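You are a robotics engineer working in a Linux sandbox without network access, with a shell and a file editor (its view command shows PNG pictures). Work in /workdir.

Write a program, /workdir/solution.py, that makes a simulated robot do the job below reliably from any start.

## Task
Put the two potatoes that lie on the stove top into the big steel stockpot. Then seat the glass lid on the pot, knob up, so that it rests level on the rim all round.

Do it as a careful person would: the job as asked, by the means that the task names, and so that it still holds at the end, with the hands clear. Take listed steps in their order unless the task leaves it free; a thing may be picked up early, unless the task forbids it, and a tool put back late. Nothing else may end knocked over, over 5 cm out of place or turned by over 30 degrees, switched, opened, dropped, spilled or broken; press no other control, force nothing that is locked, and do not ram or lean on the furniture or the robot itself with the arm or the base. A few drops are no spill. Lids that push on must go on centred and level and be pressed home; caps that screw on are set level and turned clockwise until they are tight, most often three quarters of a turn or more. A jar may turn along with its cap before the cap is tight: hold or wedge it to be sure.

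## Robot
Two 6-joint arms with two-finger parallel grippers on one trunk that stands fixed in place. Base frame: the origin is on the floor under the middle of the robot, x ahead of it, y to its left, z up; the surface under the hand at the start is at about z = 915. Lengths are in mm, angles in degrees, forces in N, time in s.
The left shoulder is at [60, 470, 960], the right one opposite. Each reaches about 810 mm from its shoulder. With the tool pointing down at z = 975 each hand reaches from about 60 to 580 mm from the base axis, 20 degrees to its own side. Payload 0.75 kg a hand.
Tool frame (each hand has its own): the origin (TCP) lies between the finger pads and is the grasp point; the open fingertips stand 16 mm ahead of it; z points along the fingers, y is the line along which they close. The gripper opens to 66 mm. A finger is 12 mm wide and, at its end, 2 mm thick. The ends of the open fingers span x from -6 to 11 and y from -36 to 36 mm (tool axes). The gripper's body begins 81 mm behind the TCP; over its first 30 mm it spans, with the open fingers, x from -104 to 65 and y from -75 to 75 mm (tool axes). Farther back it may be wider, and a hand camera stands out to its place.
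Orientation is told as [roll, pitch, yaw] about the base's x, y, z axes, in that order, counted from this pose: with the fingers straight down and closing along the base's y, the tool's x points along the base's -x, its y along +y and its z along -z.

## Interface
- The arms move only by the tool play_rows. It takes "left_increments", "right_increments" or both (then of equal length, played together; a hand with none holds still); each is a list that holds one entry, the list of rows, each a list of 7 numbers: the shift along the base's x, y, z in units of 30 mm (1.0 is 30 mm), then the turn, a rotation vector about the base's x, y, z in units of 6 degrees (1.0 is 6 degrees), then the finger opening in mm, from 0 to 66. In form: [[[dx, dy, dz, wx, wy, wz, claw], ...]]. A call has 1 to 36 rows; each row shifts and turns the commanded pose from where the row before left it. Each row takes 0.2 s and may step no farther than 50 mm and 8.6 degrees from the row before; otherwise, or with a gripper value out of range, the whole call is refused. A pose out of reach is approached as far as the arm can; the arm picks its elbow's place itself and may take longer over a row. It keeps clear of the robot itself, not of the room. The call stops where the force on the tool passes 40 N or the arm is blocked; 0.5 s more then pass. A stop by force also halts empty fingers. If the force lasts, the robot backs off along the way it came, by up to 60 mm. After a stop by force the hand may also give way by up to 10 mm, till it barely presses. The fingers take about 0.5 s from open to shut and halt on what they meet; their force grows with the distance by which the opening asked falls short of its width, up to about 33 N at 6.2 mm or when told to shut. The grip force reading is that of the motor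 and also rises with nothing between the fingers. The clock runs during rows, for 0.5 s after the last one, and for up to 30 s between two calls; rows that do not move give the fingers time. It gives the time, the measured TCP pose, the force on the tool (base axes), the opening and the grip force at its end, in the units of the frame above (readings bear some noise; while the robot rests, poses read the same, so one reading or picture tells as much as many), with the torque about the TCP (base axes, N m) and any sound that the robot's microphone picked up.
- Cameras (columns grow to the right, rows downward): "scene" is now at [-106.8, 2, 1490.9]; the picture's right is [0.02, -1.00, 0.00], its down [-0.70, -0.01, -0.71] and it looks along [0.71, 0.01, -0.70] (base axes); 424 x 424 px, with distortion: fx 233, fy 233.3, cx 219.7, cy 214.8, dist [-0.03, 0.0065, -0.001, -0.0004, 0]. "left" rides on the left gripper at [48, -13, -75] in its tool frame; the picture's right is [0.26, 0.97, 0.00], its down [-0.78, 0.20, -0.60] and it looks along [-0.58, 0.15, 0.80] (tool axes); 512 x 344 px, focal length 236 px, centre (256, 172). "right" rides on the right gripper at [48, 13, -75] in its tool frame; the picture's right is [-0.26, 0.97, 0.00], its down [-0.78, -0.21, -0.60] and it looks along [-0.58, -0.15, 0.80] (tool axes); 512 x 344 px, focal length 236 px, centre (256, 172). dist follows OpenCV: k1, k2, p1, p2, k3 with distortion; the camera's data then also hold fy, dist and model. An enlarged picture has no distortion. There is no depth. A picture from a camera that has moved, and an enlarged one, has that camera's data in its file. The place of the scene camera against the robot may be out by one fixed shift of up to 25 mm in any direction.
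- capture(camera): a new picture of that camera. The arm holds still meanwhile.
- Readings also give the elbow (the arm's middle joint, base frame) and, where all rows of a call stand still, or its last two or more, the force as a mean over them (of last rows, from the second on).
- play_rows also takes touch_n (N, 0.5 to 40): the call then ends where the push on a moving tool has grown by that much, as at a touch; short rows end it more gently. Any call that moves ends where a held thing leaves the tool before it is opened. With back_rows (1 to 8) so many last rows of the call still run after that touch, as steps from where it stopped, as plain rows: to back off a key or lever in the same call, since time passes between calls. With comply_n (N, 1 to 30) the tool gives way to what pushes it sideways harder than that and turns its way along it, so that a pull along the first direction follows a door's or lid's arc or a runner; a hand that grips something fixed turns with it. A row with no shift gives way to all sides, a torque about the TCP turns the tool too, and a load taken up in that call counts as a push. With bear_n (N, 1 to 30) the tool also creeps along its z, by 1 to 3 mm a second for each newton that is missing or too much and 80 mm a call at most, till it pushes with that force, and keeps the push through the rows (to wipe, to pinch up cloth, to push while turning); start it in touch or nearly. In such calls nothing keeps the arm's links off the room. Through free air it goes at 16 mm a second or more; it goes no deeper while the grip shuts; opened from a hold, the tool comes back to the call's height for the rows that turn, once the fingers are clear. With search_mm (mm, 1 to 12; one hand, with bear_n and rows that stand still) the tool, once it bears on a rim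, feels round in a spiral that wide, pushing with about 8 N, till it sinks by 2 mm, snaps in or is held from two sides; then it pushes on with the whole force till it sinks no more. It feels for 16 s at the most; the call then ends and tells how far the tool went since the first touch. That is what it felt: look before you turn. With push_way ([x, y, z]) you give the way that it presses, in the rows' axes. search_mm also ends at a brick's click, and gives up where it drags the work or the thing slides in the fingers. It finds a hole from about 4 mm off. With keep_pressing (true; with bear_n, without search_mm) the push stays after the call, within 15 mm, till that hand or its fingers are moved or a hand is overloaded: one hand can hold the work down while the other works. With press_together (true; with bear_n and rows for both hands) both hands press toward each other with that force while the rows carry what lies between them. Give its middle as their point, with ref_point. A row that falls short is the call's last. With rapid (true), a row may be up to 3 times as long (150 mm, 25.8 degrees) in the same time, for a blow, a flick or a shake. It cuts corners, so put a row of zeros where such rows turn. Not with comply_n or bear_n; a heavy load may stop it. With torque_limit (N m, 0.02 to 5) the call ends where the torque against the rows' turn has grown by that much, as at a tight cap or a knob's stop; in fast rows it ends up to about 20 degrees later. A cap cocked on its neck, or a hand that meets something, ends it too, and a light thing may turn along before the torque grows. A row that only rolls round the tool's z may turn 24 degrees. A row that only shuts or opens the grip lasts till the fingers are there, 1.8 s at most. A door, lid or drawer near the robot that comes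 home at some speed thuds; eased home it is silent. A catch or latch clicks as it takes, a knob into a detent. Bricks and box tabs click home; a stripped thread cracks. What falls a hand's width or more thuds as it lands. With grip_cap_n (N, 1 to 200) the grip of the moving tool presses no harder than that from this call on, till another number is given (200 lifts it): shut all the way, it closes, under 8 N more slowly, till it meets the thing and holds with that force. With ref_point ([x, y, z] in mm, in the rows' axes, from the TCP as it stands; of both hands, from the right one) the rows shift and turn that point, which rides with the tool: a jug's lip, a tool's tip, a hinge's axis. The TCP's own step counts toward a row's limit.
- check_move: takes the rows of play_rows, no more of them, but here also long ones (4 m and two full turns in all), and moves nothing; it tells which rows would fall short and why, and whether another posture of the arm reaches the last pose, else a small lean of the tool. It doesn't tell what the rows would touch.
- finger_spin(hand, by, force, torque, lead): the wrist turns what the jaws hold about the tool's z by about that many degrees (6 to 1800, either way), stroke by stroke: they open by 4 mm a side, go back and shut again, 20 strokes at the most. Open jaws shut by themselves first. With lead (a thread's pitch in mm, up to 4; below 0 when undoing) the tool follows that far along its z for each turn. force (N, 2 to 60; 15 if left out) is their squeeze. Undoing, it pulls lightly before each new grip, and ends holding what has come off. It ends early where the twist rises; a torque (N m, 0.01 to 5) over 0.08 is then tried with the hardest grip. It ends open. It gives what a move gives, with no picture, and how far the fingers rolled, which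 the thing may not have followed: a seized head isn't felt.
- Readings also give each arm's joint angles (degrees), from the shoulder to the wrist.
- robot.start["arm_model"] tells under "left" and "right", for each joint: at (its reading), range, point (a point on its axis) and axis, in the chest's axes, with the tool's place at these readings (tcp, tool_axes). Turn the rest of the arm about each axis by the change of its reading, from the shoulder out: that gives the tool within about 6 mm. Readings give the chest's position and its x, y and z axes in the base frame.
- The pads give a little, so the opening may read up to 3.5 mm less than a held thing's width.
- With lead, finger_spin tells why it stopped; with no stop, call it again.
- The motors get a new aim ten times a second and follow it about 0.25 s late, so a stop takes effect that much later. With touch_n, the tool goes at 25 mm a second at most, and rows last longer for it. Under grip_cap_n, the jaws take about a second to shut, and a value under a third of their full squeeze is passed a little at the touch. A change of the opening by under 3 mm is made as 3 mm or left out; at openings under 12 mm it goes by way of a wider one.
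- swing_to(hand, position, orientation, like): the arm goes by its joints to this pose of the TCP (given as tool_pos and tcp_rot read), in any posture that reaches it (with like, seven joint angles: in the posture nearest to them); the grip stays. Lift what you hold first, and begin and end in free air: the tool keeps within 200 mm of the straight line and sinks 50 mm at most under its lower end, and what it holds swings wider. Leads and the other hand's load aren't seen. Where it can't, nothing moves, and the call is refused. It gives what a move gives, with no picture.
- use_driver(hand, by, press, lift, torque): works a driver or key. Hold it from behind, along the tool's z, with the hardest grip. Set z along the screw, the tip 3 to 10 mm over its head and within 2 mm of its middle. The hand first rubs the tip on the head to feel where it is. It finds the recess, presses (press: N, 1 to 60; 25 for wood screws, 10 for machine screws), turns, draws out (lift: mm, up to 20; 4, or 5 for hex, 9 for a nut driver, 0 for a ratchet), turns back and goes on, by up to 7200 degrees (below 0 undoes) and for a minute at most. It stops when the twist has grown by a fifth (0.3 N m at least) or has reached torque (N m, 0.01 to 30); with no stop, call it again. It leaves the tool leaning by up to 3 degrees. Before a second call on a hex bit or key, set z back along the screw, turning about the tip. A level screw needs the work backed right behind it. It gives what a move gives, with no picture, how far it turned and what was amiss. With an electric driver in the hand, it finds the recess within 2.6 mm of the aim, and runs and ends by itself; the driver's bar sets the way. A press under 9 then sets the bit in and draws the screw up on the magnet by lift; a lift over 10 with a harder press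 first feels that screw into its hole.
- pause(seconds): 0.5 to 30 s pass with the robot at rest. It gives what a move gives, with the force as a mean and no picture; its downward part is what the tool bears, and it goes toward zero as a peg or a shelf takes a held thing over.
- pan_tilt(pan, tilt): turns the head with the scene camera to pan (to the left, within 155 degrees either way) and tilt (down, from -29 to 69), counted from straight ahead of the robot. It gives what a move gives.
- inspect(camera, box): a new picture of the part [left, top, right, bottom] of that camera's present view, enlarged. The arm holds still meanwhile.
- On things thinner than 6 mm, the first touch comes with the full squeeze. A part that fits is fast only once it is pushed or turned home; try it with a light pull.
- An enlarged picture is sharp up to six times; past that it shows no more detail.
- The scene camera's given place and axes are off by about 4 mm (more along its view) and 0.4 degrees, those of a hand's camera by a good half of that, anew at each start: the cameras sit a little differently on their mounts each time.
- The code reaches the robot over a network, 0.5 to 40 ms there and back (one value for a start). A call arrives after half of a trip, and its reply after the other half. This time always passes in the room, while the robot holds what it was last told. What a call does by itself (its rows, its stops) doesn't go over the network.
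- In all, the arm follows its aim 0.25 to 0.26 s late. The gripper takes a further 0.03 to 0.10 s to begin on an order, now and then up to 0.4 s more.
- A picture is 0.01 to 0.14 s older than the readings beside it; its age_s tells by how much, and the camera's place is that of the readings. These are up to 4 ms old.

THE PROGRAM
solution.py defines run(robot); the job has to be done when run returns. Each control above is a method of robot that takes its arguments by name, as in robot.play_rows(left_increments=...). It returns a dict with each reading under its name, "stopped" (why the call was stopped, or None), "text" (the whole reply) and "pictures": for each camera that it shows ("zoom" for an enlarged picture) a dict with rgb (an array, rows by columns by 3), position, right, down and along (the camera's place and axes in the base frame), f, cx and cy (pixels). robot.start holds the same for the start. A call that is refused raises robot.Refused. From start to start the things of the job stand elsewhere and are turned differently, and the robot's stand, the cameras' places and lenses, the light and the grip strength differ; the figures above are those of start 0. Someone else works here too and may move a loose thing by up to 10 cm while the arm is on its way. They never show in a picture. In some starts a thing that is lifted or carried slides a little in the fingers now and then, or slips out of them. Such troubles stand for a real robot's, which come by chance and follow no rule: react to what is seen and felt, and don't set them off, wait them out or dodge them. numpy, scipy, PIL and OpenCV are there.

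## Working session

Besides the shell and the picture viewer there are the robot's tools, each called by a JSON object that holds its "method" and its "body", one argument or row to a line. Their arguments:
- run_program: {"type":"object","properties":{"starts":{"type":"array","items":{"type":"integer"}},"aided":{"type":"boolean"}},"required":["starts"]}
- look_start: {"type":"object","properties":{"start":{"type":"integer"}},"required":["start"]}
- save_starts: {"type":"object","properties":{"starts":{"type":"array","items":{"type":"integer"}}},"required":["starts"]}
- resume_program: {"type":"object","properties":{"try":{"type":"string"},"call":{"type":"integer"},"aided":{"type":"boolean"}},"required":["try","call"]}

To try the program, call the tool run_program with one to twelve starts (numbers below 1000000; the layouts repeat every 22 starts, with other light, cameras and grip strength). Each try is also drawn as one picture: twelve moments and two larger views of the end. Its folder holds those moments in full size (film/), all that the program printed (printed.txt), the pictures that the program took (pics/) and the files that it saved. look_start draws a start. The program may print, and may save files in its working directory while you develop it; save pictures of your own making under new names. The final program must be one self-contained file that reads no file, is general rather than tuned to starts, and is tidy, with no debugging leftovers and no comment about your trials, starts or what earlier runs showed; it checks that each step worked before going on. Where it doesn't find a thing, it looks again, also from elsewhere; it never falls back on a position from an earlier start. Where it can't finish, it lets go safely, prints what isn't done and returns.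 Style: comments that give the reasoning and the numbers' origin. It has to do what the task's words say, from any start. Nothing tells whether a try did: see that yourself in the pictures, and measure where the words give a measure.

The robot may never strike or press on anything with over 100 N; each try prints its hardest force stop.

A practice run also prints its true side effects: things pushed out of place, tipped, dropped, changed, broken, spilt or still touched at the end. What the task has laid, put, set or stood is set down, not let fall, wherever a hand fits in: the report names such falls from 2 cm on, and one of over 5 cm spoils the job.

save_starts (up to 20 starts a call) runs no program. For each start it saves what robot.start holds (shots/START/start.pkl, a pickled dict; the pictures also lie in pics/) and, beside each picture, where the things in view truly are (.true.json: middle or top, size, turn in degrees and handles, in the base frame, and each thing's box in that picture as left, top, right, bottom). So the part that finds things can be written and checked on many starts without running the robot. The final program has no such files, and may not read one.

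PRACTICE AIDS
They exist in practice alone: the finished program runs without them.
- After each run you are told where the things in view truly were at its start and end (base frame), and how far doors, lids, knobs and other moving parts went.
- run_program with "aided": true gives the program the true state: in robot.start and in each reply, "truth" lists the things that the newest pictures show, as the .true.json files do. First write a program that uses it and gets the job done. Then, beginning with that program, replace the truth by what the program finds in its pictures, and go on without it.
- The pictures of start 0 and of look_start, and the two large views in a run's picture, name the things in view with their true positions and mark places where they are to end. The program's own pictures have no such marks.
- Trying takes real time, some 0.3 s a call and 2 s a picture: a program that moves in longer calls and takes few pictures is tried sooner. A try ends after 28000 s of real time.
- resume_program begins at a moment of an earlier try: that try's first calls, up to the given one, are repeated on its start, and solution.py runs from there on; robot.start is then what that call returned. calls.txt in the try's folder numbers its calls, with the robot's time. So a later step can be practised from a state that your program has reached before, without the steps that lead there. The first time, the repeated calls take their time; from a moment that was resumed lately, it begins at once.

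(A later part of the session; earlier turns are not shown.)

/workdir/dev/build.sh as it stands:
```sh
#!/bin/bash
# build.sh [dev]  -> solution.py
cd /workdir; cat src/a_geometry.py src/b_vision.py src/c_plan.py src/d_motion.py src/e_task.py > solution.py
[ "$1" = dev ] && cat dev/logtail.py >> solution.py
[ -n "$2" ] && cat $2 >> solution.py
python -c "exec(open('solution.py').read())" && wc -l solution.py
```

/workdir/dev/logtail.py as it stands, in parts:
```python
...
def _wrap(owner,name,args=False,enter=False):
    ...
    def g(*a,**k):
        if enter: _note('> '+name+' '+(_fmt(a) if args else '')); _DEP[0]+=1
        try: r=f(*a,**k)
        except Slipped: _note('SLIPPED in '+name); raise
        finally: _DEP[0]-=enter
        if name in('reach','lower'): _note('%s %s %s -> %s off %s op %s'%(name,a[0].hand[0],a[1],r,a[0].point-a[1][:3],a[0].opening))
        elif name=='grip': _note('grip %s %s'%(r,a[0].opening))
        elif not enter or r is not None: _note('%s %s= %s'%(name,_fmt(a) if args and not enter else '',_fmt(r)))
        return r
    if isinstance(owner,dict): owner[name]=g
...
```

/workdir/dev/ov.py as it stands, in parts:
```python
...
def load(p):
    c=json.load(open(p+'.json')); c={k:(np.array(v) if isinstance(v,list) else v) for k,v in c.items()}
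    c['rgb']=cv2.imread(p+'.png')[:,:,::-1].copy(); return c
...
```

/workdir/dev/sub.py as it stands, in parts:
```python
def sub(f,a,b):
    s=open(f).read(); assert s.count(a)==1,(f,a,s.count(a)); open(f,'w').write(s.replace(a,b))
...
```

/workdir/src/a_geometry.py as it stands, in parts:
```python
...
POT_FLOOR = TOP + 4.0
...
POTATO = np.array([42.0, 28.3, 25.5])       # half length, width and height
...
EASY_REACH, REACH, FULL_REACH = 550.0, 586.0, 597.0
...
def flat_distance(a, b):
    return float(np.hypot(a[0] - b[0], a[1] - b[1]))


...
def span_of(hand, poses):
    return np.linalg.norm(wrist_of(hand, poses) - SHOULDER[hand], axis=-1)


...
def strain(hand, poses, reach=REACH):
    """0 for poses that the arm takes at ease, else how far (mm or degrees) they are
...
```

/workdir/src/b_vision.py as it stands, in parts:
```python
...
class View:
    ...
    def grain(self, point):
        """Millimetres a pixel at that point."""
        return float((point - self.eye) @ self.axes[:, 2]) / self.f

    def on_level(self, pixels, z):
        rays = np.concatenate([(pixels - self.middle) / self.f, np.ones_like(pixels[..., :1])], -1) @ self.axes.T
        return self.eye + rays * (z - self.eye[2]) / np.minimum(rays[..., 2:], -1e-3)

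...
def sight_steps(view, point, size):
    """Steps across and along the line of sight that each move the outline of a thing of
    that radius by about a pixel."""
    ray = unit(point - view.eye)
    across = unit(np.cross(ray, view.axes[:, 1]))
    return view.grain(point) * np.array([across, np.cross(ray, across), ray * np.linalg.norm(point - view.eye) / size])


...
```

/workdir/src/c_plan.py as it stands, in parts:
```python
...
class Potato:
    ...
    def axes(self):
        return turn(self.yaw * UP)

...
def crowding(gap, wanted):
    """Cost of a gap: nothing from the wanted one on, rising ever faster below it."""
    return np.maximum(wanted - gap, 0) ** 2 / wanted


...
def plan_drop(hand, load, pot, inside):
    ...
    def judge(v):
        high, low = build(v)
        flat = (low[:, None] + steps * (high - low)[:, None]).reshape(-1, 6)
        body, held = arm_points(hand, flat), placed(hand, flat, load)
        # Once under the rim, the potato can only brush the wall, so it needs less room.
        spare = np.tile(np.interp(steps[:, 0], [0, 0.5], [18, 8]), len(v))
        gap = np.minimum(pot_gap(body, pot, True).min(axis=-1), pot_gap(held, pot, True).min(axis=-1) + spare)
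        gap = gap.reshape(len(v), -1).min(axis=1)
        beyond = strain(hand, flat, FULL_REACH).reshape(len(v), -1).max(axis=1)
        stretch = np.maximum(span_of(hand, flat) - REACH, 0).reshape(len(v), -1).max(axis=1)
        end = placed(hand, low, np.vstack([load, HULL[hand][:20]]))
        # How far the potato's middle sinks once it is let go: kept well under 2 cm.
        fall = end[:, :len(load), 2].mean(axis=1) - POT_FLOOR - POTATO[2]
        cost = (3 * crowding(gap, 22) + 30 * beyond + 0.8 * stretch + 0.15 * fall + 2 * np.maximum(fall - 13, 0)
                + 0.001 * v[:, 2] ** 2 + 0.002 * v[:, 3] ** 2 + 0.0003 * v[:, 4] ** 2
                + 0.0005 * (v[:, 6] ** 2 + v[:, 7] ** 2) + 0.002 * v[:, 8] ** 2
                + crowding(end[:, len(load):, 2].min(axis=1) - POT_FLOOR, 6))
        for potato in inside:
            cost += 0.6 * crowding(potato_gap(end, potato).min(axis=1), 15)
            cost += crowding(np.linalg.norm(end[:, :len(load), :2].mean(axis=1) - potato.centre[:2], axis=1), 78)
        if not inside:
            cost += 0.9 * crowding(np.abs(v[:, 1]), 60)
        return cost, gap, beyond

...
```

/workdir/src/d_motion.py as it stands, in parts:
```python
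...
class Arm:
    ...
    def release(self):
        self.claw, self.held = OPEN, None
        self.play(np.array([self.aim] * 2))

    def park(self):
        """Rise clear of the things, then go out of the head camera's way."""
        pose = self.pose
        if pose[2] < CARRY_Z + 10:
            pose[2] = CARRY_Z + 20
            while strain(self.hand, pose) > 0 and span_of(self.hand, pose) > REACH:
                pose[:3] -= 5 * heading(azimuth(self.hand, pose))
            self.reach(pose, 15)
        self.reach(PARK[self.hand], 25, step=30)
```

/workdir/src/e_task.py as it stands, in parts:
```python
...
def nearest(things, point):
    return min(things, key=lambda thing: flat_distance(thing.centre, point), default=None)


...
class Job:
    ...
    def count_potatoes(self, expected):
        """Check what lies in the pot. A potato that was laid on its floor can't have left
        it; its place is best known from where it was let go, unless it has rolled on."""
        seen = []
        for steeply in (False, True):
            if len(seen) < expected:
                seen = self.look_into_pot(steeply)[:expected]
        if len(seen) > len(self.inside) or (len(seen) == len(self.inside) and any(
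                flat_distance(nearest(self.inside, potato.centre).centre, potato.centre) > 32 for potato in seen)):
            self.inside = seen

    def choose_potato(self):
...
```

```bash
cd /workdir
cat dev/sub.py; dev/build.sh && python - <<'E'
import ast,re,collections
src=open('solution.py').read(); t=ast.parse(src)
names=collections.Counter(n.id for n in ast.walk(t) if isinstance(n,ast.Name) and isinstance(n.ctx,ast.Load))
names.update(n.attr for n in ast.walk(t) if isinstance(n,ast.Attribute) and isinstance(n.ctx,ast.Load))
defs=[]
for n in ast.walk(t):
    if isinstance(n,(ast.FunctionDef,ast.ClassDef)): defs.append(n.name)
    if isinstance(n,ast.Name) and isinstance(n.ctx,ast.Store): defs.append(n.id)
    if isinstance(n,ast.Attribute) and isinstance(n.ctx,ast.Store): defs.append(n.attr)
    if isinstance(n,ast.alias): defs.append(n.asname or n.name)
    if isinstance(n,ast.arg): defs.append(n.arg)
print(sorted({d for d in defs if not names[d]}))
print([ (i+1,len(l)) for i,l in enumerate(src.split('\n')) if len(l)>112])
# per function unused
for f in ast.walk(t):
    if isinstance(f,ast.FunctionDef):
        st={n.id for n in ast.walk(f) if isinstance(n,ast.Name) and isinstance(n.ctx,ast.Store)}|{a.arg for a in f.args.args}
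        ld={n.id for n in ast.walk(f) if isinstance(n,ast.Name) and isinstance(n.ctx,ast.Load)}
        if st-ld-{'_','self'}: print(f.name,st-ld)
E
grep -B8 "SLIPPED in set_lid" runs/01[2-7]*/trace.txt | grep -E "> set_lid|SLIPPED" | cut -c1-120
```

```text
def sub(f,a,b):
    s=open(f).read(); assert s.count(a)==1,(f,a,s.count(a)); open(f,'w').write(s.replace(a,b))
A,B,C,D,T=['/workdir/src/'+n+'.py' for n in('a_geometry','b_vision','c_plan','d_motion','e_task')]
1344 solution.py
['_', '__init__']
[(205, 113), (396, 119), (664, 113), (1080, 115)]
runs/016_start2008/trace.txt- 125  129.3 > set_lid (, left, 52.00, 915.00)
runs/016_start2008/trace.txt- 129  134.0  SLIPPED in reach
runs/016_start2008/trace.txt: 129  134.0  SLIPPED in set_lid
runs/017_start3008/trace.txt- 120  125.1 > set_lid (, left, 50.00, 915.00)
runs/017_start3008/trace.txt- 123  128.0  SLIPPED in reach
runs/017_start3008/trace.txt: 123  128.0  SLIPPED in set_lid
runs/017_start3008/trace.txt- 182  192.0 > set_lid (, right, 56.00, 1040.00)
runs/017_start3008/trace.txt- 183  193.7  SLIPPED in reach
runs/017_start3008/trace.txt: 183  193.7  SLIPPED in set_lid
runs/017_start3008/trace.txt- 199  211.2 > set_lid (, right, 54.00, 1040.00)
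runs/017_start3008/trace.txt- 201  214.0  SLIPPED in reach
runs/017_start3008/trace.txt: 201  214.0  SLIPPED in set_lid
runs/017_start3010/trace.txt- 104  113.7 > set_lid (, left, 48.00, 915.00)
runs/017_start3010/trace.txt- 108  118.7  SLIPPED in reach
runs/017_start3010/trace.txt: 108  118.7  SLIPPED in set_lid
runs/017_start3012/trace.txt-  93  100.3 > set_lid (, left, 46.00, 915.00)
runs/017_start3012/trace.txt-  97  105.0  SLIPPED in reach
runs/017_start3012/trace.txt:  97  105.0  SLIPPED in set_lid
runs/017_start3012/trace.txt- 118  127.3 > set_lid (, left, 46.00, 915.00)
runs/017_start3012/trace.txt- 122  132.0  SLIPPED in reach
runs/017_start3012/trace.txt: 122  132.0  SLIPPED in set_lid
```

```bash
cd /workdir && cat dev/gripgeo.py | head -40; cat > dev/slipstat.py <<'E'
import pickle,glob,sys,numpy as np
rows=[]
for d in sorted(sum([glob.glob(a) for a in sys.argv[1:]],[])):
    try: L=pickle.load(open(d+'/log.pkl','rb'))
    except Exception: continue
    L=[i for i in L if i['kind']=='play_rows']
    for k,i in enumerate(L):
        if i['tag']=='grip':
            h='left' if 'left_increments' in i['kw'] else 'right'; r=i['read']; op=r[h+'_opening']
            if not 30<op<47: continue
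            seq=[]
            for j in L[k+1:]:
                if j['tag']=='release': break
                seq.append((j['read'][h+'_opening'],j['read'][h+'_tool_pos'][2]-r[h+'_tool_pos'][2],j['read']['time']-r['time']))
            slip=seq and seq[-1][0]<15
            rows.append((r[h+'_grip_force'],d[5:],h,op,slip,min([s[0] for s in seq if s[0]>15]+[op]),seq[-1] if slip else ''))
rows.sort()
print(len(rows))
for r in rows:
    if r[4] or r[3]-r[5]>0.8: print(r)
print(np.percentile([r[0] for r in rows],[0,10,25,50,75,90,100]))
E
python dev/slipstat.py 'runs/01[2-7]*'
```

```text
import sys,pickle,numpy as np
exec(open('src/a_geometry.py').read())
np.set_printoptions(precision=1,suppress=True,linewidth=200)
rows=[]
for d in sys.argv[1:]:
    try: L=pickle.load(open(d+'/log.pkl','rb'))
    except Exception: continue
    lid=None
    for i,it in enumerate(L):
        if it['kind']=='pic' and it['truth']:
            for t in it['truth']:
                if t['name']=='stockpot lid': lid=np.array(t['centre'],float)
        if it['kind']=='play_rows' and it['tag']=='grip':
            h=[k for k in it['kw'] if 'incr' in k][0].split('_')[0]; r=it['read']; op=r[h+'_opening']
            if not 33<op<46: continue
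            ops=[]; slip=False
            for n in L[i+1:]:
                if n['kind']!='play_rows': continue
                if n['tag']=='release': break
                ops.append(n['read'][h+'_opening'])
                if n['read']['stopped'] and 'left the tool' in n['read']['stopped']: slip=True; z=n['read'][h+'_tool_pos']; t=n['read']['time']-r['time']
            rows.append((slip,d[9:],h[0],op,r[h+'_grip_force'],min([o for o in ops if o>20] or [op]),(np.array(z)-r[h+'_tool_pos'],round(t,1)) if slip else ''))
for r in rows:
    if r[0]: print(r)
ok=[r for r in rows if not r[0]]
print(len(ok),'held: opening',np.percentile([r[3] for r in ok],[0,10,50,90,100]),'force',np.percentile([r[4] for r in ok],[0,10,50,90,100]),'min op',np.percentile([r[5] for r in ok],[0,10,50,90,100]))
102
(21.0, '015_start1009', 'left', 40.8, False, 38.6, '')
(23.5, '013_start5', 'left', 41.1, False, 40.3, '')
(30.8, '014_start18', 'left', 40.3, False, 39.2, '')
(31.1, '014_start19', 'right', 40.1, False, 39.3, '')
(32.3, '017_start3008', 'left', 40.5, True, 40.3, (0.0, 31.600000000000023, 2.9000000000000057))
(32.7, '017_start3012', 'left', 39.8, True, 39.8, (0.0, 130.9000000000001, 4.700000000000003))
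(32.8, '016_start2008', 'left', 40.0, False, 38.1, '')
(32.8, '017_start3008', 'right', 39.3, True, 39.3, (0.0, 26.799999999999955, 1.6999999999999886))
(32.9, '016_start2008', 'left', 39.6, True, 39.6, (0.0, 118.80000000000007, 4.699999999999989))
(33.0, '017_start3012', 'left', 39.4, True, 39.2, (0.0, 114.90000000000009, 4.700000000000003))
(33.1, '016_start2013', 'right', 39.9, False, 38.8, '')
(33.2, '017_start3010', 'left', 40.7, True, 40.7, (0.0, 114.19999999999993, 5.0))
(33.3, '017_start3008', 'right', 38.9, True, 38.9, (0.0, 38.200000000000045, 2.8000000000000114))
(33.3, '017_start3012', 'left', 40.0, False, 37.8, '')
(33.4, '014_start16', 'left', 40.5, False, 38.4, '')
[19.8  21.2  26.85 32.25 33.   33.2  33.6 ]
```

```bash
cd /workdir && python - <<'E'
exec(open('dev/sub.py').read())
sub(B,"""        rays = np.concatenate([(pixels - self.middle) / self.f, np.ones_like(pixels[..., :1])], -1) @ self.axes.T
""","""        rays = (pixels - self.middle) / self.f @ self.axes[:, :2].T + self.axes[:, 2]
""")
sub(B,"""    return view.grain(point) * np.array([across, np.cross(ray, across), ray * np.linalg.norm(point - view.eye) / size])
""","""    return view.grain(point) * np.array([across, np.cross(ray, across), (point - view.eye) / size])
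""")
sub(C,"""        fall = end[:, :len(load), 2].mean(axis=1) - POT_FLOOR - POTATO[2]
""","""        middle = end[:, :len(load)].mean(axis=1)
        fall = middle[:, 2] - POT_FLOOR - POTATO[2]
""")
sub(C,"""crowding(np.linalg.norm(end[:, :len(load), :2].mean(axis=1) - potato.centre[:2], axis=1), 78)""","""crowding(np.linalg.norm((middle - potato.centre)[:, :2], axis=1), 78)""")
sub(D,"while strain(self.hand, pose) > 0 and span_of(self.hand, pose) > REACH:","while span_of(self.hand, pose) > REACH:")
sub(T,"""        if len(seen) > len(self.inside) or (len(seen) == len(self.inside) and any(
                flat_distance(nearest(self.inside, potato.centre).centre, potato.centre) > 32 for potato in seen)):
            self.inside = seen
""","""        rolled = any(all(flat_distance(potato.centre, known.centre) > 32 for known in self.inside)
                     for potato in seen)
        if len(seen) > len(self.inside) or (rolled and len(seen) == len(self.inside)):
            self.inside = seen
""")
sub(T,"""            except Slipped:
                arm.release()
            arm.park()


def run""","""            except Slipped:
                arm.release()
            arm.park()


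def run""")
E
dev/build.sh dev
```

```text
1409 solution.py
```

{"method": "run_program", "body": {
  "starts": [4005,4007,4009,4010,4017,4012,4018,4019,4021,4024,4025,4008],
  "aided": true
}}

```text
start 4005: the program ran to its end; ended at 184 s after 171 calls; force stops 4, the hardest at 40 N; side effects: none; picture: runs/021_start4005/film.png
truly, at the start (base frame, mm): potato middle [590.0, -261.0, 936.0], turned -98.0 degrees; stockpot middle [593.0, -43.0, 978.0], turned -1.0 degrees; potato middle [377.0, -157.0, 939.0], turned -151.0 degrees; stockpot lid middle [458.0, 262.0, 940.0], turned 153.0 degrees; oven mitt middle [530.0, -465.0, 943.0]; vent fan button middle [587.0, -315.0, 1432.0], slid to -0.0 (shut 0.0, open 3.0); utensil unit top drawer middle [550.0, 579.0, 805.0], slid to 0.0 (shut 0.0, open 400.0)
truly, at the end (base frame, mm): stockpot middle [593.0, -43.0, 978.0], turned -1.0 degrees; stockpot lid middle [594.0, -42.0, 1065.0], turned 131.0 degrees; oven mitt middle [530.0, -465.0, 943.0]; vent fan button middle [587.0, -315.0, 1432.0], slid to -0.0 (shut 0.0, open 3.0)
truly, parts that move: vent fan button slides from 0 (shut) to 3 (open) mm: -0 at the start, -0 to -0 on the way, -0 at the end; utensil unit top drawer slides from 0 (shut) to 400 (open) mm: 0 at the start, 0 to 0 on the way, 0 at the end; cooktop light button slides from 0 (shut) to 3 (open) mm: -0 at the start, -0 to -0 on the way, -0 at the end; oven door turns from 0 (shut) to 88 (open) degrees: -0 at the start, -0 to -0 on the way, -0 at the end; oven knob turns from 0 (shut) to 300 (open) degrees: 0 at the start, 0 to 0 on the way, 0 at the end; back right burner knob turns from 0 (shut) to 270 (open) degrees: 0 at the start, 0 to 0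 on the way, 0 at the end; back left burner knob turns from 0 (shut) to 270 (open) degrees: 0 at the start, 0 to 0 on the way, 0 at the end; front right burner knob turns from 0 (shut) to 270 (open) degrees: 0 at the start, 0 to 0 on the way, 0 at the end

start 4007: the program ran to its end; ended at 249 s after 229 calls; force stops 8, the hardest at 40 N; side effects: none; picture: runs/021_start4007/film.png
truly, at the start (base frame, mm): potato middle [412.0, -304.0, 936.0], turned -103.0 degrees; stockpot middle [594.0, -50.0, 978.0], turned 176.0 degrees; potato middle [305.0, -229.0, 939.0], turned -120.0 degrees; stockpot lid middle [524.0, 208.0, 940.0], turned -172.0 degrees; oven mitt middle [480.0, -515.0, 943.0]; vent fan button middle [537.0, -365.0, 1432.0], slid to -0.0 (shut 0.0, open 3.0); cooktop light button middle [537.0, -303.0, 1432.0], slid to -0.0 (shut 0.0, open 3.0); utensil unit top drawer middle [500.0, 529.0, 805.0], slid to 0.0 (shut 0.0, open 400.0); microwave stop button middle [537.0, -365.0, 1497.0], slid to -0.0 (shut 0.0, open 3.0); microwave start button middle [537.0, -303.0, 1497.0], slid to -0.0 (shut 0.0, open 3.0)
truly, at the end (base frame, mm): stockpot middle [602.0, -38.0, 978.0], turned 176.0 degrees; stockpot lid middle [602.0, -38.0, 1065.0], turned 173.0 degrees; oven mitt middle [480.0, -515.0, 943.0]; vent fan button middle [537.0, -365.0, 1432.0], slid to -0.0 (shut 0.0, open 3.0); cooktop light button middle [537.0, -303.0, 1432.0], slid to -0.0 (shut 0.0, open 3.0); microwave stop button middle [537.0, -365.0, 1497.0], slid to -0.0 (shut 0.0, open 3.0); utensil unit top drawer middle [500.0, 529.0, 805.0], slid to 0.0 (shut 0.0, open 400.0); microwave start button middle [537.0, -303.0, 1497.0], slid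 to -0.0 (shut 0.0, open 3.0)
truly, parts that move: vent fan button slides from 0 (shut) to 3 (open) mm: -0 at the start, -0 to -0 on the way, -0 at the end; cooktop light button slides from 0 (shut) to 3 (open) mm: -0 at the start, -0 to -0 on the way, -0 at the end; utensil unit top drawer slides from 0 (shut) to 400 (open) mm: 0 at the start, 0 to 0 on the way, 0 at the end; microwave stop button slides from 0 (shut) to 3 (open) mm: -0 at the start, -0 to -0 on the way, -0 at the end; microwave start button slides from 0 (shut) to 3 (open) mm: -0 at the start, -0 to -0 on the way, -0 at the end; oven door turns from 0 (shut) to 88 (open) degrees: -0 at the start, -0 to -0 on the way, -0 at the end; oven knob turns from 0 (shut) to 300 (open) degrees: 0 at the start, 0 to 0 on the way, 0 at the end; back left burner knob turns from 0 (shut) to 270 (open) degrees: 0 at the start, 0 to 0 on the way, 0 at the end

start 4009: the program ran to its end; ended at 169 s after 147 calls; force stops 8, the hardest at 40 N; side effects: none; picture: runs/021_start4009/film.png
truly, at the start (base frame, mm): potato middle [485.0, -324.0, 936.0], turned -88.0 degrees; stockpot middle [491.0, -122.0, 978.0], turned 1.0 degrees; potato middle [331.0, -353.0, 939.0], turned 116.0 degrees; stockpot lid middle [400.0, 210.0, 940.0], turned 76.0 degrees; cooktop light button middle [537.0, -303.0, 1432.0], slid to -0.0 (shut 0.0, open 3.0); vent fan button middle [537.0, -365.0, 1432.0], slid to -0.0 (shut 0.0, open 3.0); oven mitt middle [480.0, -515.0, 943.0]; utensil unit top drawer middle [500.0, 529.0, 805.0], slid to 0.0 (shut 0.0, open 400.0)
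truly, at the end (base frame, mm): stockpot middle [491.0, -122.0, 978.0], turned 1.0 degrees; stockpot lid middle [491.0, -121.0, 1065.0], turned 55.0 degrees; oven mitt middle [480.0, -515.0, 943.0]; vent fan button middle [537.0, -365.0, 1432.0], slid to -0.0 (shut 0.0, open 3.0); cooktop light button middle [537.0, -303.0, 1432.0], slid to -0.0 (shut 0.0, open 3.0); utensil unit top drawer middle [500.0, 529.0, 805.0], slid to 0.0 (shut 0.0, open 400.0)
truly, parts that move: cooktop light button slides from 0 (shut) to 3 (open) mm: -0 at the start, -0 to -0 on the way, -0 at the end; vent fan button slides from 0 (shut) to 3 (open) mm: -0 at the start, -0 to -0 on the way, -0 at the end; utensil unit top drawer slides from 0 (shut) to 400 (open) mm: 0 at the start, 0 to 0 on the way, 0 at the end; oven knob turns from 0 (shut) to 300 (open) degrees: 0 at the start, 0 to 0 on the way, 0 at the end; back right burner knob turns from 0 (shut) to 270 (open) degrees: 0 at the start, 0 to 0 on the way, 0 at the end; front right burner knob turns from 0 (shut) to 270 (open) degrees: 0 at the start, 0 to 0 on the way, 0 at the end; back left burner knob turns from 0 (shut) to 270 (open) degrees: 0 at the start, 0 to 0 on the way, 0 at the end; microwave turntable turns from 0 (shut) to 360 (open) degrees: 0 at the start, 0 to 0 on the way, 0 at the end

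start 4010: the program ran to its end; ended at 196 s after 180 calls; force stops 8, the hardest at 40 N; side effects: none; picture: runs/021_start4010/film.png
truly, at the start (base frame, mm): potato middle [660.0, -302.0, 936.0], turned 47.0 degrees; stockpot middle [569.0, -30.0, 978.0], turned 90.0 degrees; potato middle [485.0, -268.0, 939.0], turned 150.0 degrees; stockpot lid middle [570.0, 266.0, 940.0], turned 104.0 degrees; oven mitt middle [630.0, -465.0, 943.0]
truly, at the end (base frame, mm): stockpot middle [572.0, -28.0, 978.0], turned 90.0 degrees; stockpot lid middle [573.0, -29.0, 1065.0], turned 74.0 degrees; oven mitt middle [630.0, -465.0, 943.0]
truly, parts that move: vent fan button slides from 0 (shut) to 3 (open) mm: -0 at the start, -0 to -0 on the way, -0 at the end; cooktop light button slides from 0 (shut) to 3 (open) mm: -0 at the start, -0 to -0 on the way, -0 at the end; microwave stop button slides from 0 (shut) to 3 (open) mm: -0 at the start, -0 to -0 on the way, -0 at the end; microwave start button slides from 0 (shut) to 3 (open) mm: -0 at the start, -0 to -0 on the way, -0 at the end; oven knob turns from 0 (shut) to 300 (open) degrees: 0 at the start, 0 to 0 on the way, 0 at the end; back left burner knob turns from 0 (shut) to 270 (open) degrees: 0 at the start, 0 to 0 on the way, 0 at the end; back right burner knob turns from 0 (shut) to 270 (open) degrees: 0 at the start, 0 to 0 on the way, 0 at the end; oven door turns from 0 (shut) to 88 (open) degrees: -0 at the start, -0 to -0 on the way, -0 at the end

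start 4017: the program ran to its end; ended at 173 s after 162 calls; force stops 0; side effects: none; picture: runs/021_start4017/film.png
truly, at the start (base frame, mm): potato middle [600.0, -278.0, 936.0], turned -2.0 degrees; stockpot middle [543.0, -80.0, 978.0], turned 90.0 degrees; potato middle [544.0, -363.0, 939.0], turned -3.0 degrees; stockpot lid middle [591.0, 220.0, 940.0], turned -162.0 degrees; cooktop light button middle [587.0, -303.0, 1432.0], slid to -0.0 (shut 0.0, open 3.0); vent fan button middle [587.0, -365.0, 1432.0], slid to -0.0 (shut 0.0, open 3.0); microwave start button middle [587.0, -303.0, 1497.0], slid to -0.0 (shut 0.0, open 3.0); microwave stop button middle [587.0, -365.0, 1497.0], slid to -0.0 (shut 0.0, open 3.0); utensil unit top drawer middle [550.0, 529.0, 805.0], slid to 0.0 (shut 0.0, open 400.0)
truly, at the end (base frame, mm): stockpot middle [545.0, -75.0, 978.0], turned 89.0 degrees; stockpot lid middle [544.0, -74.0, 1065.0], turned 170.0 degrees; oven mitt middle [530.0, -515.0, 943.0]; vent fan button middle [587.0, -365.0, 1432.0], slid to -0.0 (shut 0.0, open 3.0); cooktop light button middle [587.0, -303.0, 1432.0], slid to -0.0 (shut 0.0, open 3.0)
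truly, parts that move: cooktop light button slides from 0 (shut) to 3 (open) mm: -0 at the start, -0 to -0 on the way, -0 at the end; vent fan button slides from 0 (shut) to 3 (open) mm: -0 at the start, -0 to -0 on the way, -0 at the end; microwave start button slides from 0 (shut) to 3 (open) mm: -0 at the start, -0 to -0 on the way, -0 at the end; microwave stop button slides from 0 (shut) to 3 (open) mm: -0 at the start, -0 to -0 on the way, -0 at the end; utensil unit top drawer slides from 0 (shut) to 400 (open) mm: 0 at the start, 0 to 0 on the way, 0 at the end; front right burner knob turns from 0 (shut) to 270 (open) degrees: 0 at the start, 0 to 0 on the way, 0 at the end; back right burner knob turns from 0 (shut) to 270 (open) degrees: 0 at the start, 0 to 0 on the way, 0 at the end; oven knob turns from 0 (shut) to 300 (open) degrees: 0 at the start, 0 to 0 on the way, 0 at the end

start 4012: the program ran to its end; ended at 161 s after 145 calls; force stops 0; side effects: none; picture: runs/021_start4012/film.png
truly, at the start (base frame, mm): potato middle [568.0, -278.0, 936.0], turned -2.0 degrees; stockpot middle [539.0, -76.0, 978.0], turned -8.0 degrees; potato middle [393.0, -347.0, 939.0], turned -11.0 degrees; stockpot lid middle [509.0, 197.0, 940.0], turned -177.0 degrees; oven mitt middle [480.0, -515.0, 943.0]; vent fan button middle [537.0, -365.0, 1432.0], slid to -0.0 (shut 0.0, open 3.0); cooktop light button middle [537.0, -303.0, 1432.0], slid to -0.0 (shut 0.0, open 3.0); utensil unit top drawer middle [500.0, 529.0, 805.0], slid to 0.0 (shut 0.0, open 400.0); microwave stop button middle [537.0, -365.0, 1497.0], slid to -0.0 (shut 0.0, open 3.0); microwave start button middle [537.0, -303.0, 1497.0], slid to -0.0 (shut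 0.0, open 3.0)
truly, at the end (base frame, mm): stockpot middle [539.0, -76.0, 978.0], turned -8.0 degrees; stockpot lid middle [539.0, -75.0, 1065.0], turned 157.0 degrees; oven mitt middle [480.0, -515.0, 943.0]; vent fan button middle [537.0, -365.0, 1432.0], slid to -0.0 (shut 0.0, open 3.0); cooktop light button middle [537.0, -303.0, 1432.0], slid to -0.0 (shut 0.0, open 3.0); microwave stop button middle [537.0, -365.0, 1497.0], slid to -0.0 (shut 0.0, open 3.0); microwave start button middle [537.0, -303.0, 1497.0], slid to -0.0 (shut 0.0, open 3.0)
truly, parts that move: vent fan button slides from 0 (shut) to 3 (open) mm: -0 at the start, -0 to -0 on the way, -0 at the end; cooktop light button slides from 0 (shut) to 3 (open) mm: -0 at the start, -0 to -0 on the way, -0 at the end; utensil unit top drawer slides from 0 (shut) to 400 (open) mm: 0 at the start, 0 to 0 on the way, 0 at the end; microwave stop button slides from 0 (shut) to 3 (open) mm: -0 at the start, -0 to -0 on the way, -0 at the end; microwave start button slides from 0 (shut) to 3 (open) mm: -0 at the start, -0 to -0 on the way, -0 at the end; front right burner knob turns from 0 (shut) to 270 (open) degrees: 0 at the start, 0 to 0 on the way, 0 at the end; back right burner knob turns from 0 (shut) to 270 (open) degrees: 0 at the start, 0 to 0 on the way, 0 at the end; oven knob turns from 0 (shut) to 300 (open) degrees: 0 at the start, 0 to 0 on the way, 0 at the end

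start 4018: the program ran to its end; ended at 179 s after 159 calls; force stops 0; side effects: none; picture: runs/021_start4018/film.png
truly, at the start (base frame, mm): potato middle [638.0, -278.0, 936.0], turned -2.0 degrees; stockpot middle [540.0, -87.0, 978.0], turned 171.0 degrees; potato middle [462.0, -287.0, 939.0], turned 108.0 degrees; stockpot lid middle [595.0, 202.0, 940.0], turned -173.0 degrees; oven mitt middle [530.0, -515.0, 943.0]; vent fan button middle [587.0, -365.0, 1432.0], slid to -0.0 (shut 0.0, open 3.0); cooktop light button middle [587.0, -303.0, 1432.0], slid to -0.0 (shut 0.0, open 3.0); utensil unit top drawer middle [550.0, 529.0, 805.0], slid to 0.0 (shut 0.0, open 400.0)
truly, at the end (base frame, mm): stockpot middle [542.0, -82.0, 978.0], turned 170.0 degrees; stockpot lid middle [540.0, -81.0, 1065.0], turned 157.0 degrees; oven mitt middle [530.0, -515.0, 943.0]; vent fan button middle [587.0, -365.0, 1432.0], slid to -0.0 (shut 0.0, open 3.0); cooktop light button middle [587.0, -303.0, 1432.0], slid to -0.0 (shut 0.0, open 3.0)
truly, parts that move: vent fan button slides from 0 (shut) to 3 (open) mm: -0 at the start, -0 to -0 on the way, -0 at the end; cooktop light button slides from 0 (shut) to 3 (open) mm: -0 at the start, -0 to -0 on the way, -0 at the end; utensil unit top drawer slides from 0 (shut) to 400 (open) mm: 0 at the start, 0 to 0 on the way, 0 at the end; back right burner knob turns from 0 (shut) to 270 (open) degrees: 0 at the start, 0 to 0 on the way, 0 at the end; front right burner knob turns from 0 (shut) to 270 (open) degrees: 0 at the start, 0 to 0 on the way, 0 at the end; microwave start button slides from 0 (shut) to 3 (open) mm: -0 at the start, -0 to -0 on the way, -0 at the end; microwave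 stop button slides from 0 (shut) to 3 (open) mm: -0 at the start, -0 to -0 on the way, -0 at the end; oven knob turns from 0 (shut) to 300 (open) degrees: 0 at the start, 0 to 0 on the way, 0 at the end

start 4019: the program ran to its end; ended at 144 s after 139 calls; force stops 0; side effects: none; picture: runs/021_start4019/film.png
truly, at the start (base frame, mm): potato middle [619.0, -228.0, 936.0], turned -2.0 degrees; stockpot middle [447.0, -29.0, 978.0], turned 159.0 degrees; potato middle [423.0, -272.0, 939.0], turned 59.0 degrees; stockpot lid middle [525.0, 279.0, 940.0], turned 93.0 degrees; oven mitt middle [480.0, -465.0, 943.0]; vent fan button middle [537.0, -315.0, 1432.0], slid to -0.0 (shut 0.0, open 3.0); utensil unit top drawer middle [500.0, 579.0, 805.0], slid to 0.0 (shut 0.0, open 400.0); cooktop light button middle [537.0, -253.0, 1432.0], slid to -0.0 (shut 0.0, open 3.0); microwave stop button middle [537.0, -315.0, 1497.0], slid to -0.0 (shut 0.0, open 3.0)
truly, at the end (base frame, mm): stockpot middle [448.0, -29.0, 978.0], turned 159.0 degrees; stockpot lid middle [446.0, -29.0, 1065.0], turned 63.0 degrees; oven mitt middle [480.0, -465.0, 943.0]; vent fan button middle [537.0, -315.0, 1432.0], slid to -0.0 (shut 0.0, open 3.0); cooktop light button middle [537.0, -253.0, 1432.0], slid to -0.0 (shut 0.0, open 3.0); microwave stop button middle [537.0, -315.0, 1497.0], slid to -0.0 (shut 0.0, open 3.0)
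truly, parts that move: vent fan button slides from 0 (shut) to 3 (open) mm: -0 at the start, -0 to -0 on the way, -0 at the end; utensil unit top drawer slides from 0 (shut) to 400 (open) mm: 0 at the start, 0 to 0 on the way, 0 at the end; cooktop light button slides from 0 (shut) to 3 (open) mm: -0 at the start, -0 to -0 on the way, -0 at the end; microwave stop button slides from 0 (shut) to 3 (open) mm: -0 at the start, -0 to -0 on the way, -0 at the end; front right burner knob turns from 0 (shut) to 270 (open) degrees: 0 at the start, 0 to 0 on the way, 0 at the end; back right burner knob turns from 0 (shut) to 270 (open) degrees: 0 at the start, 0 to 0 on the way, 0 at the end; microwave start button slides from 0 (shut) to 3 (open) mm: -0 at the start, -0 to -0 on the way, -0 at the end; oven knob turns from 0 (shut) to 300 (open) degrees: 0 at the start, 0 to 0 on the way, 0 at the end

start 4021: the program ran to its end; ended at 140 s after 128 calls; force stops 0; side effects: none; picture: runs/021_start4021/film.png
truly, at the start (base frame, mm): potato middle [427.0, -257.0, 936.0], turned -118.0 degrees; stockpot middle [391.0, -10.0, 978.0], turned 176.0 degrees; potato middle [311.0, -265.0, 939.0], turned -102.0 degrees; stockpot lid middle [454.0, 243.0, 940.0], turned 3.0 degrees; oven mitt middle [480.0, -465.0, 943.0]; vent fan button middle [537.0, -315.0, 1432.0], slid to -0.0 (shut 0.0, open 3.0); utensil unit top drawer middle [500.0, 579.0, 805.0], slid to 0.0 (shut 0.0, open 400.0); cooktop light button middle [537.0, -253.0, 1432.0], slid to -0.0 (shut 0.0, open 3.0)
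truly, at the end (base frame, mm): stockpot middle [391.0, -10.0, 978.0], turned 176.0 degrees; stockpot lid middle [390.0, -10.0, 1065.0], turned -24.0 degrees; oven mitt middle [480.0, -465.0, 943.0]; vent fan button middle [537.0, -315.0, 1432.0], slid to -0.0 (shut 0.0, open 3.0); cooktop light button middle [537.0, -253.0, 1432.0], slid to -0.0 (shut 0.0, open 3.0)
truly, parts that move: vent fan button slides from 0 (shut) to 3 (open) mm: -0 at the start, -0 to -0 on the way, -0 at the end; utensil unit top drawer slides from 0 (shut) to 400 (open) mm: 0 at the start, 0 to 0 on the way, 0 at the end; cooktop light button slides from 0 (shut) to 3 (open) mm: -0 at the start, -0 to -0 on the way, -0 at the end; oven knob turns from 0 (shut) to 300 (open) degrees: 0 at the start, 0 to 0 on the way, 0 at the end; back right burner knob turns from 0 (shut) to 270 (open) degrees: 0 at the start, 0 to 0 on the way, 0 at the end; back left burner knob turns from 0 (shut) to 270 (open) degrees: 0 at the start, 0 to 0 on the way, 0 at the end; oven door turns from 0 (shut) to 88 (open) degrees: -0 at the start, -0 to -0 on the way, -0 at the end; front right burner knob turns from 0 (shut) to 270 (open) degrees: 0 at the start, 0 to 0 on the way, 0 at the end

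start 4024: the program ran to its end; ended at 140 s after 125 calls; force stops 0; side effects: none; picture: runs/021_start4024/film.png
truly, at the start (base frame, mm): potato middle [547.0, -339.0, 936.0], turned 149.0 degrees; stockpot middle [367.0, -80.0, 978.0], turned 90.0 degrees; potato middle [345.0, -346.0, 939.0], turned 3.0 degrees; stockpot lid middle [393.0, 219.0, 940.0], turned 164.0 degrees; cooktop light button middle [537.0, -303.0, 1432.0], slid to -0.0 (shut 0.0, open 3.0); vent fan button middle [537.0, -365.0, 1432.0], slid to -0.0 (shut 0.0, open 3.0); microwave start button middle [537.0, -303.0, 1497.0], slid to -0.0 (shut 0.0, open 3.0); microwave stop button middle [537.0, -365.0, 1497.0], slid to -0.0 (shut 0.0, open 3.0); utensil unit top drawer middle [500.0, 529.0, 805.0], slid to 0.0 (shut 0.0, open 400.0); microwave timer dial middle [530.0, -334.0, 1577.0], turned to 0.0 degrees (shut 0.0, open 240.0)
truly, at the end (base frame, mm): stockpot middle [367.0, -80.0, 978.0], turned 90.0 degrees; stockpot lid middle [366.0, -79.0, 1065.0], turned 141.0 degrees; oven mitt middle [480.0, -515.0, 943.0]; vent fan button middle [537.0, -365.0, 1432.0], slid to -0.0 (shut 0.0, open 3.0); cooktop light button middle [537.0, -303.0, 1432.0], slid to -0.0 (shut 0.0, open 3.0); microwave stop button middle [537.0, -365.0, 1497.0], slid to -0.0 (shut 0.0, open 3.0); microwave start button middle [537.0, -303.0, 1497.0], slid to -0.0 (shut 0.0, open 3.0)
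truly, parts that move: cooktop light button slides from 0 (shut) to 3 (open) mm: -0 at the start, -0 to -0 on the way, -0 at the end; vent fan button slides from 0 (shut) to 3 (open) mm: -0 at the start, -0 to -0 on the way, -0 at the end; microwave start button slides from 0 (shut) to 3 (open) mm: -0 at the start, -0 to -0 on the way, -0 at the end; microwave stop button slides from 0 (shut) to 3 (open) mm: -0 at the start, -0 to -0 on the way, -0 at the end; utensil unit top drawer slides from 0 (shut) to 400 (open) mm: 0 at the start, 0 to 0 on the way, 0 at the end; microwave timer dial turns from 0 (shut) to 240 (open) degrees: 0 at the start, 0 to 0 on the way, 0 at the end; front right burner knob turns from 0 (shut) to 270 (open) degrees: 0 at the start, 0 to 0 on the way, 0 at the end; oven knob turns from 0 (shut) to 300 (open) degrees: 0 at the start, 0 to 0 on the way, 0 at the end

start 4025: the program ran to its end; ended at 144 s after 120 calls; force stops 0; side effects: none; picture: runs/021_start4025/film.png
truly, at the start (base frame, mm): potato middle [573.0, -104.0, 936.0], turned 85.0 degrees; stockpot middle [416.0, -30.0, 978.0], turned 90.0 degrees; potato middle [464.0, -266.0, 939.0], turned 132.0 degrees; stockpot lid middle [397.0, 242.0, 940.0], turned -178.0 degrees; oven mitt middle [530.0, -465.0, 943.0]; vent fan button middle [587.0, -315.0, 1432.0], slid to -0.0 (shut 0.0, open 3.0); utensil unit top drawer middle [550.0, 579.0, 805.0], slid to 0.0 (shut 0.0, open 400.0)
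truly, at the end (base frame, mm): stockpot middle [416.0, -30.0, 978.0], turned 90.0 degrees; stockpot lid middle [416.0, -29.0, 1065.0], turned 161.0 degrees; oven mitt middle [530.0, -465.0, 943.0]; vent fan button middle [587.0, -315.0, 1432.0], slid to -0.0 (shut 0.0, open 3.0)
truly, parts that move: vent fan button slides from 0 (shut) to 3 (open) mm: -0 at the start, -0 to -0 on the way, -0 at the end; utensil unit top drawer slides from 0 (shut) to 400 (open) mm: 0 at the start, 0 to 0 on the way, 0 at the end; cooktop light button slides from 0 (shut) to 3 (open) mm: -0 at the start, -0 to -0 on the way, -0 at the end; microwave stop button slides from 0 (shut) to 3 (open) mm: -0 at the start, -0 to -0 on the way, -0 at the end; front right burner knob turns from 0 (shut) to 270 (open) degrees: 0 at the start, 0 to 0 on the way, 0 at the end; microwave start button slides from 0 (shut) to 3 (open) mm: -0 at the start, -0 to -0 on the way, -0 at the end; back right burner knob turns from 0 (shut) to 270 (open) degrees: 0 at the start, 0 to 0 on the way, 0 at the end; oven knob turns from 0 (shut) to 300 (open) degrees: 0 at the start, 0 to 0 on the way, 0 at the end

start 4008: the program ran to its end; ended at 188 s after 165 calls; force stops 0; side effects: none; picture: runs/021_start4008/film.png
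truly, at the start (base frame, mm): potato middle [538.0, -393.0, 936.0], turned -122.0 degrees; stockpot middle [371.0, -130.0, 978.0], turned 90.0 degrees; potato middle [336.0, -381.0, 939.0], turned 81.0 degrees; stockpot lid middle [422.0, 167.0, 940.0], turned -166.0 degrees; cooktop light button middle [537.0, -353.0, 1432.0], slid to -0.0 (shut 0.0, open 3.0); vent fan button middle [537.0, -415.0, 1432.0], slid to -0.0 (shut 0.0, open 3.0); utensil unit top drawer middle [500.0, 479.0, 805.0], slid to 0.0 (shut 0.0, open 400.0); oven mitt middle [480.0, -565.0, 943.0]
truly, at the end (base frame, mm): stockpot middle [371.0, -130.0, 978.0], turned 90.0 degrees; stockpot lid middle [372.0, -132.0, 1065.0], turned 164.0 degrees; oven mitt middle [480.0, -565.0, 943.0]; vent fan button middle [537.0, -415.0, 1432.0], slid to -0.0 (shut 0.0, open 3.0); cooktop light button middle [537.0, -353.0, 1432.0], slid to -0.0 (shut 0.0, open 3.0); utensil unit top drawer middle [500.0, 479.0, 805.0], slid to 0.0 (shut 0.0, open 400.0)
truly, parts that move: cooktop light button slides from 0 (shut) to 3 (open) mm: -0 at the start, -0 to -0 on the way, -0 at the end; vent fan button slides from 0 (shut) to 3 (open) mm: -0 at the start, -0 to -0 on the way, -0 at the end; utensil unit top drawer slides from 0 (shut) to 400 (open) mm: 0 at the start, 0 to 0 on the way, 0 at the end; oven knob turns from 0 (shut) to 300 (open) degrees: 0 at the start, 0 to 0 on the way, 0 at the end; back right burner knob turns from 0 (shut) to 270 (open) degrees: 0 at the start, 0 to 0 on the way, 0 at the end; oven door turns from 0 (shut) to 88 (open) degrees: -0 at the start, -0 to -0 on the way, -0 at the end; front right burner knob turns from 0 (shut) to 270 (open) degrees: 0 at the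 start, 0 to 0 on the way, 0 at the end; front left burner knob turns from 0 (shut) to 270 (open) degrees: 0 at the start, 0 to 0 on the way, 0 at the end
```

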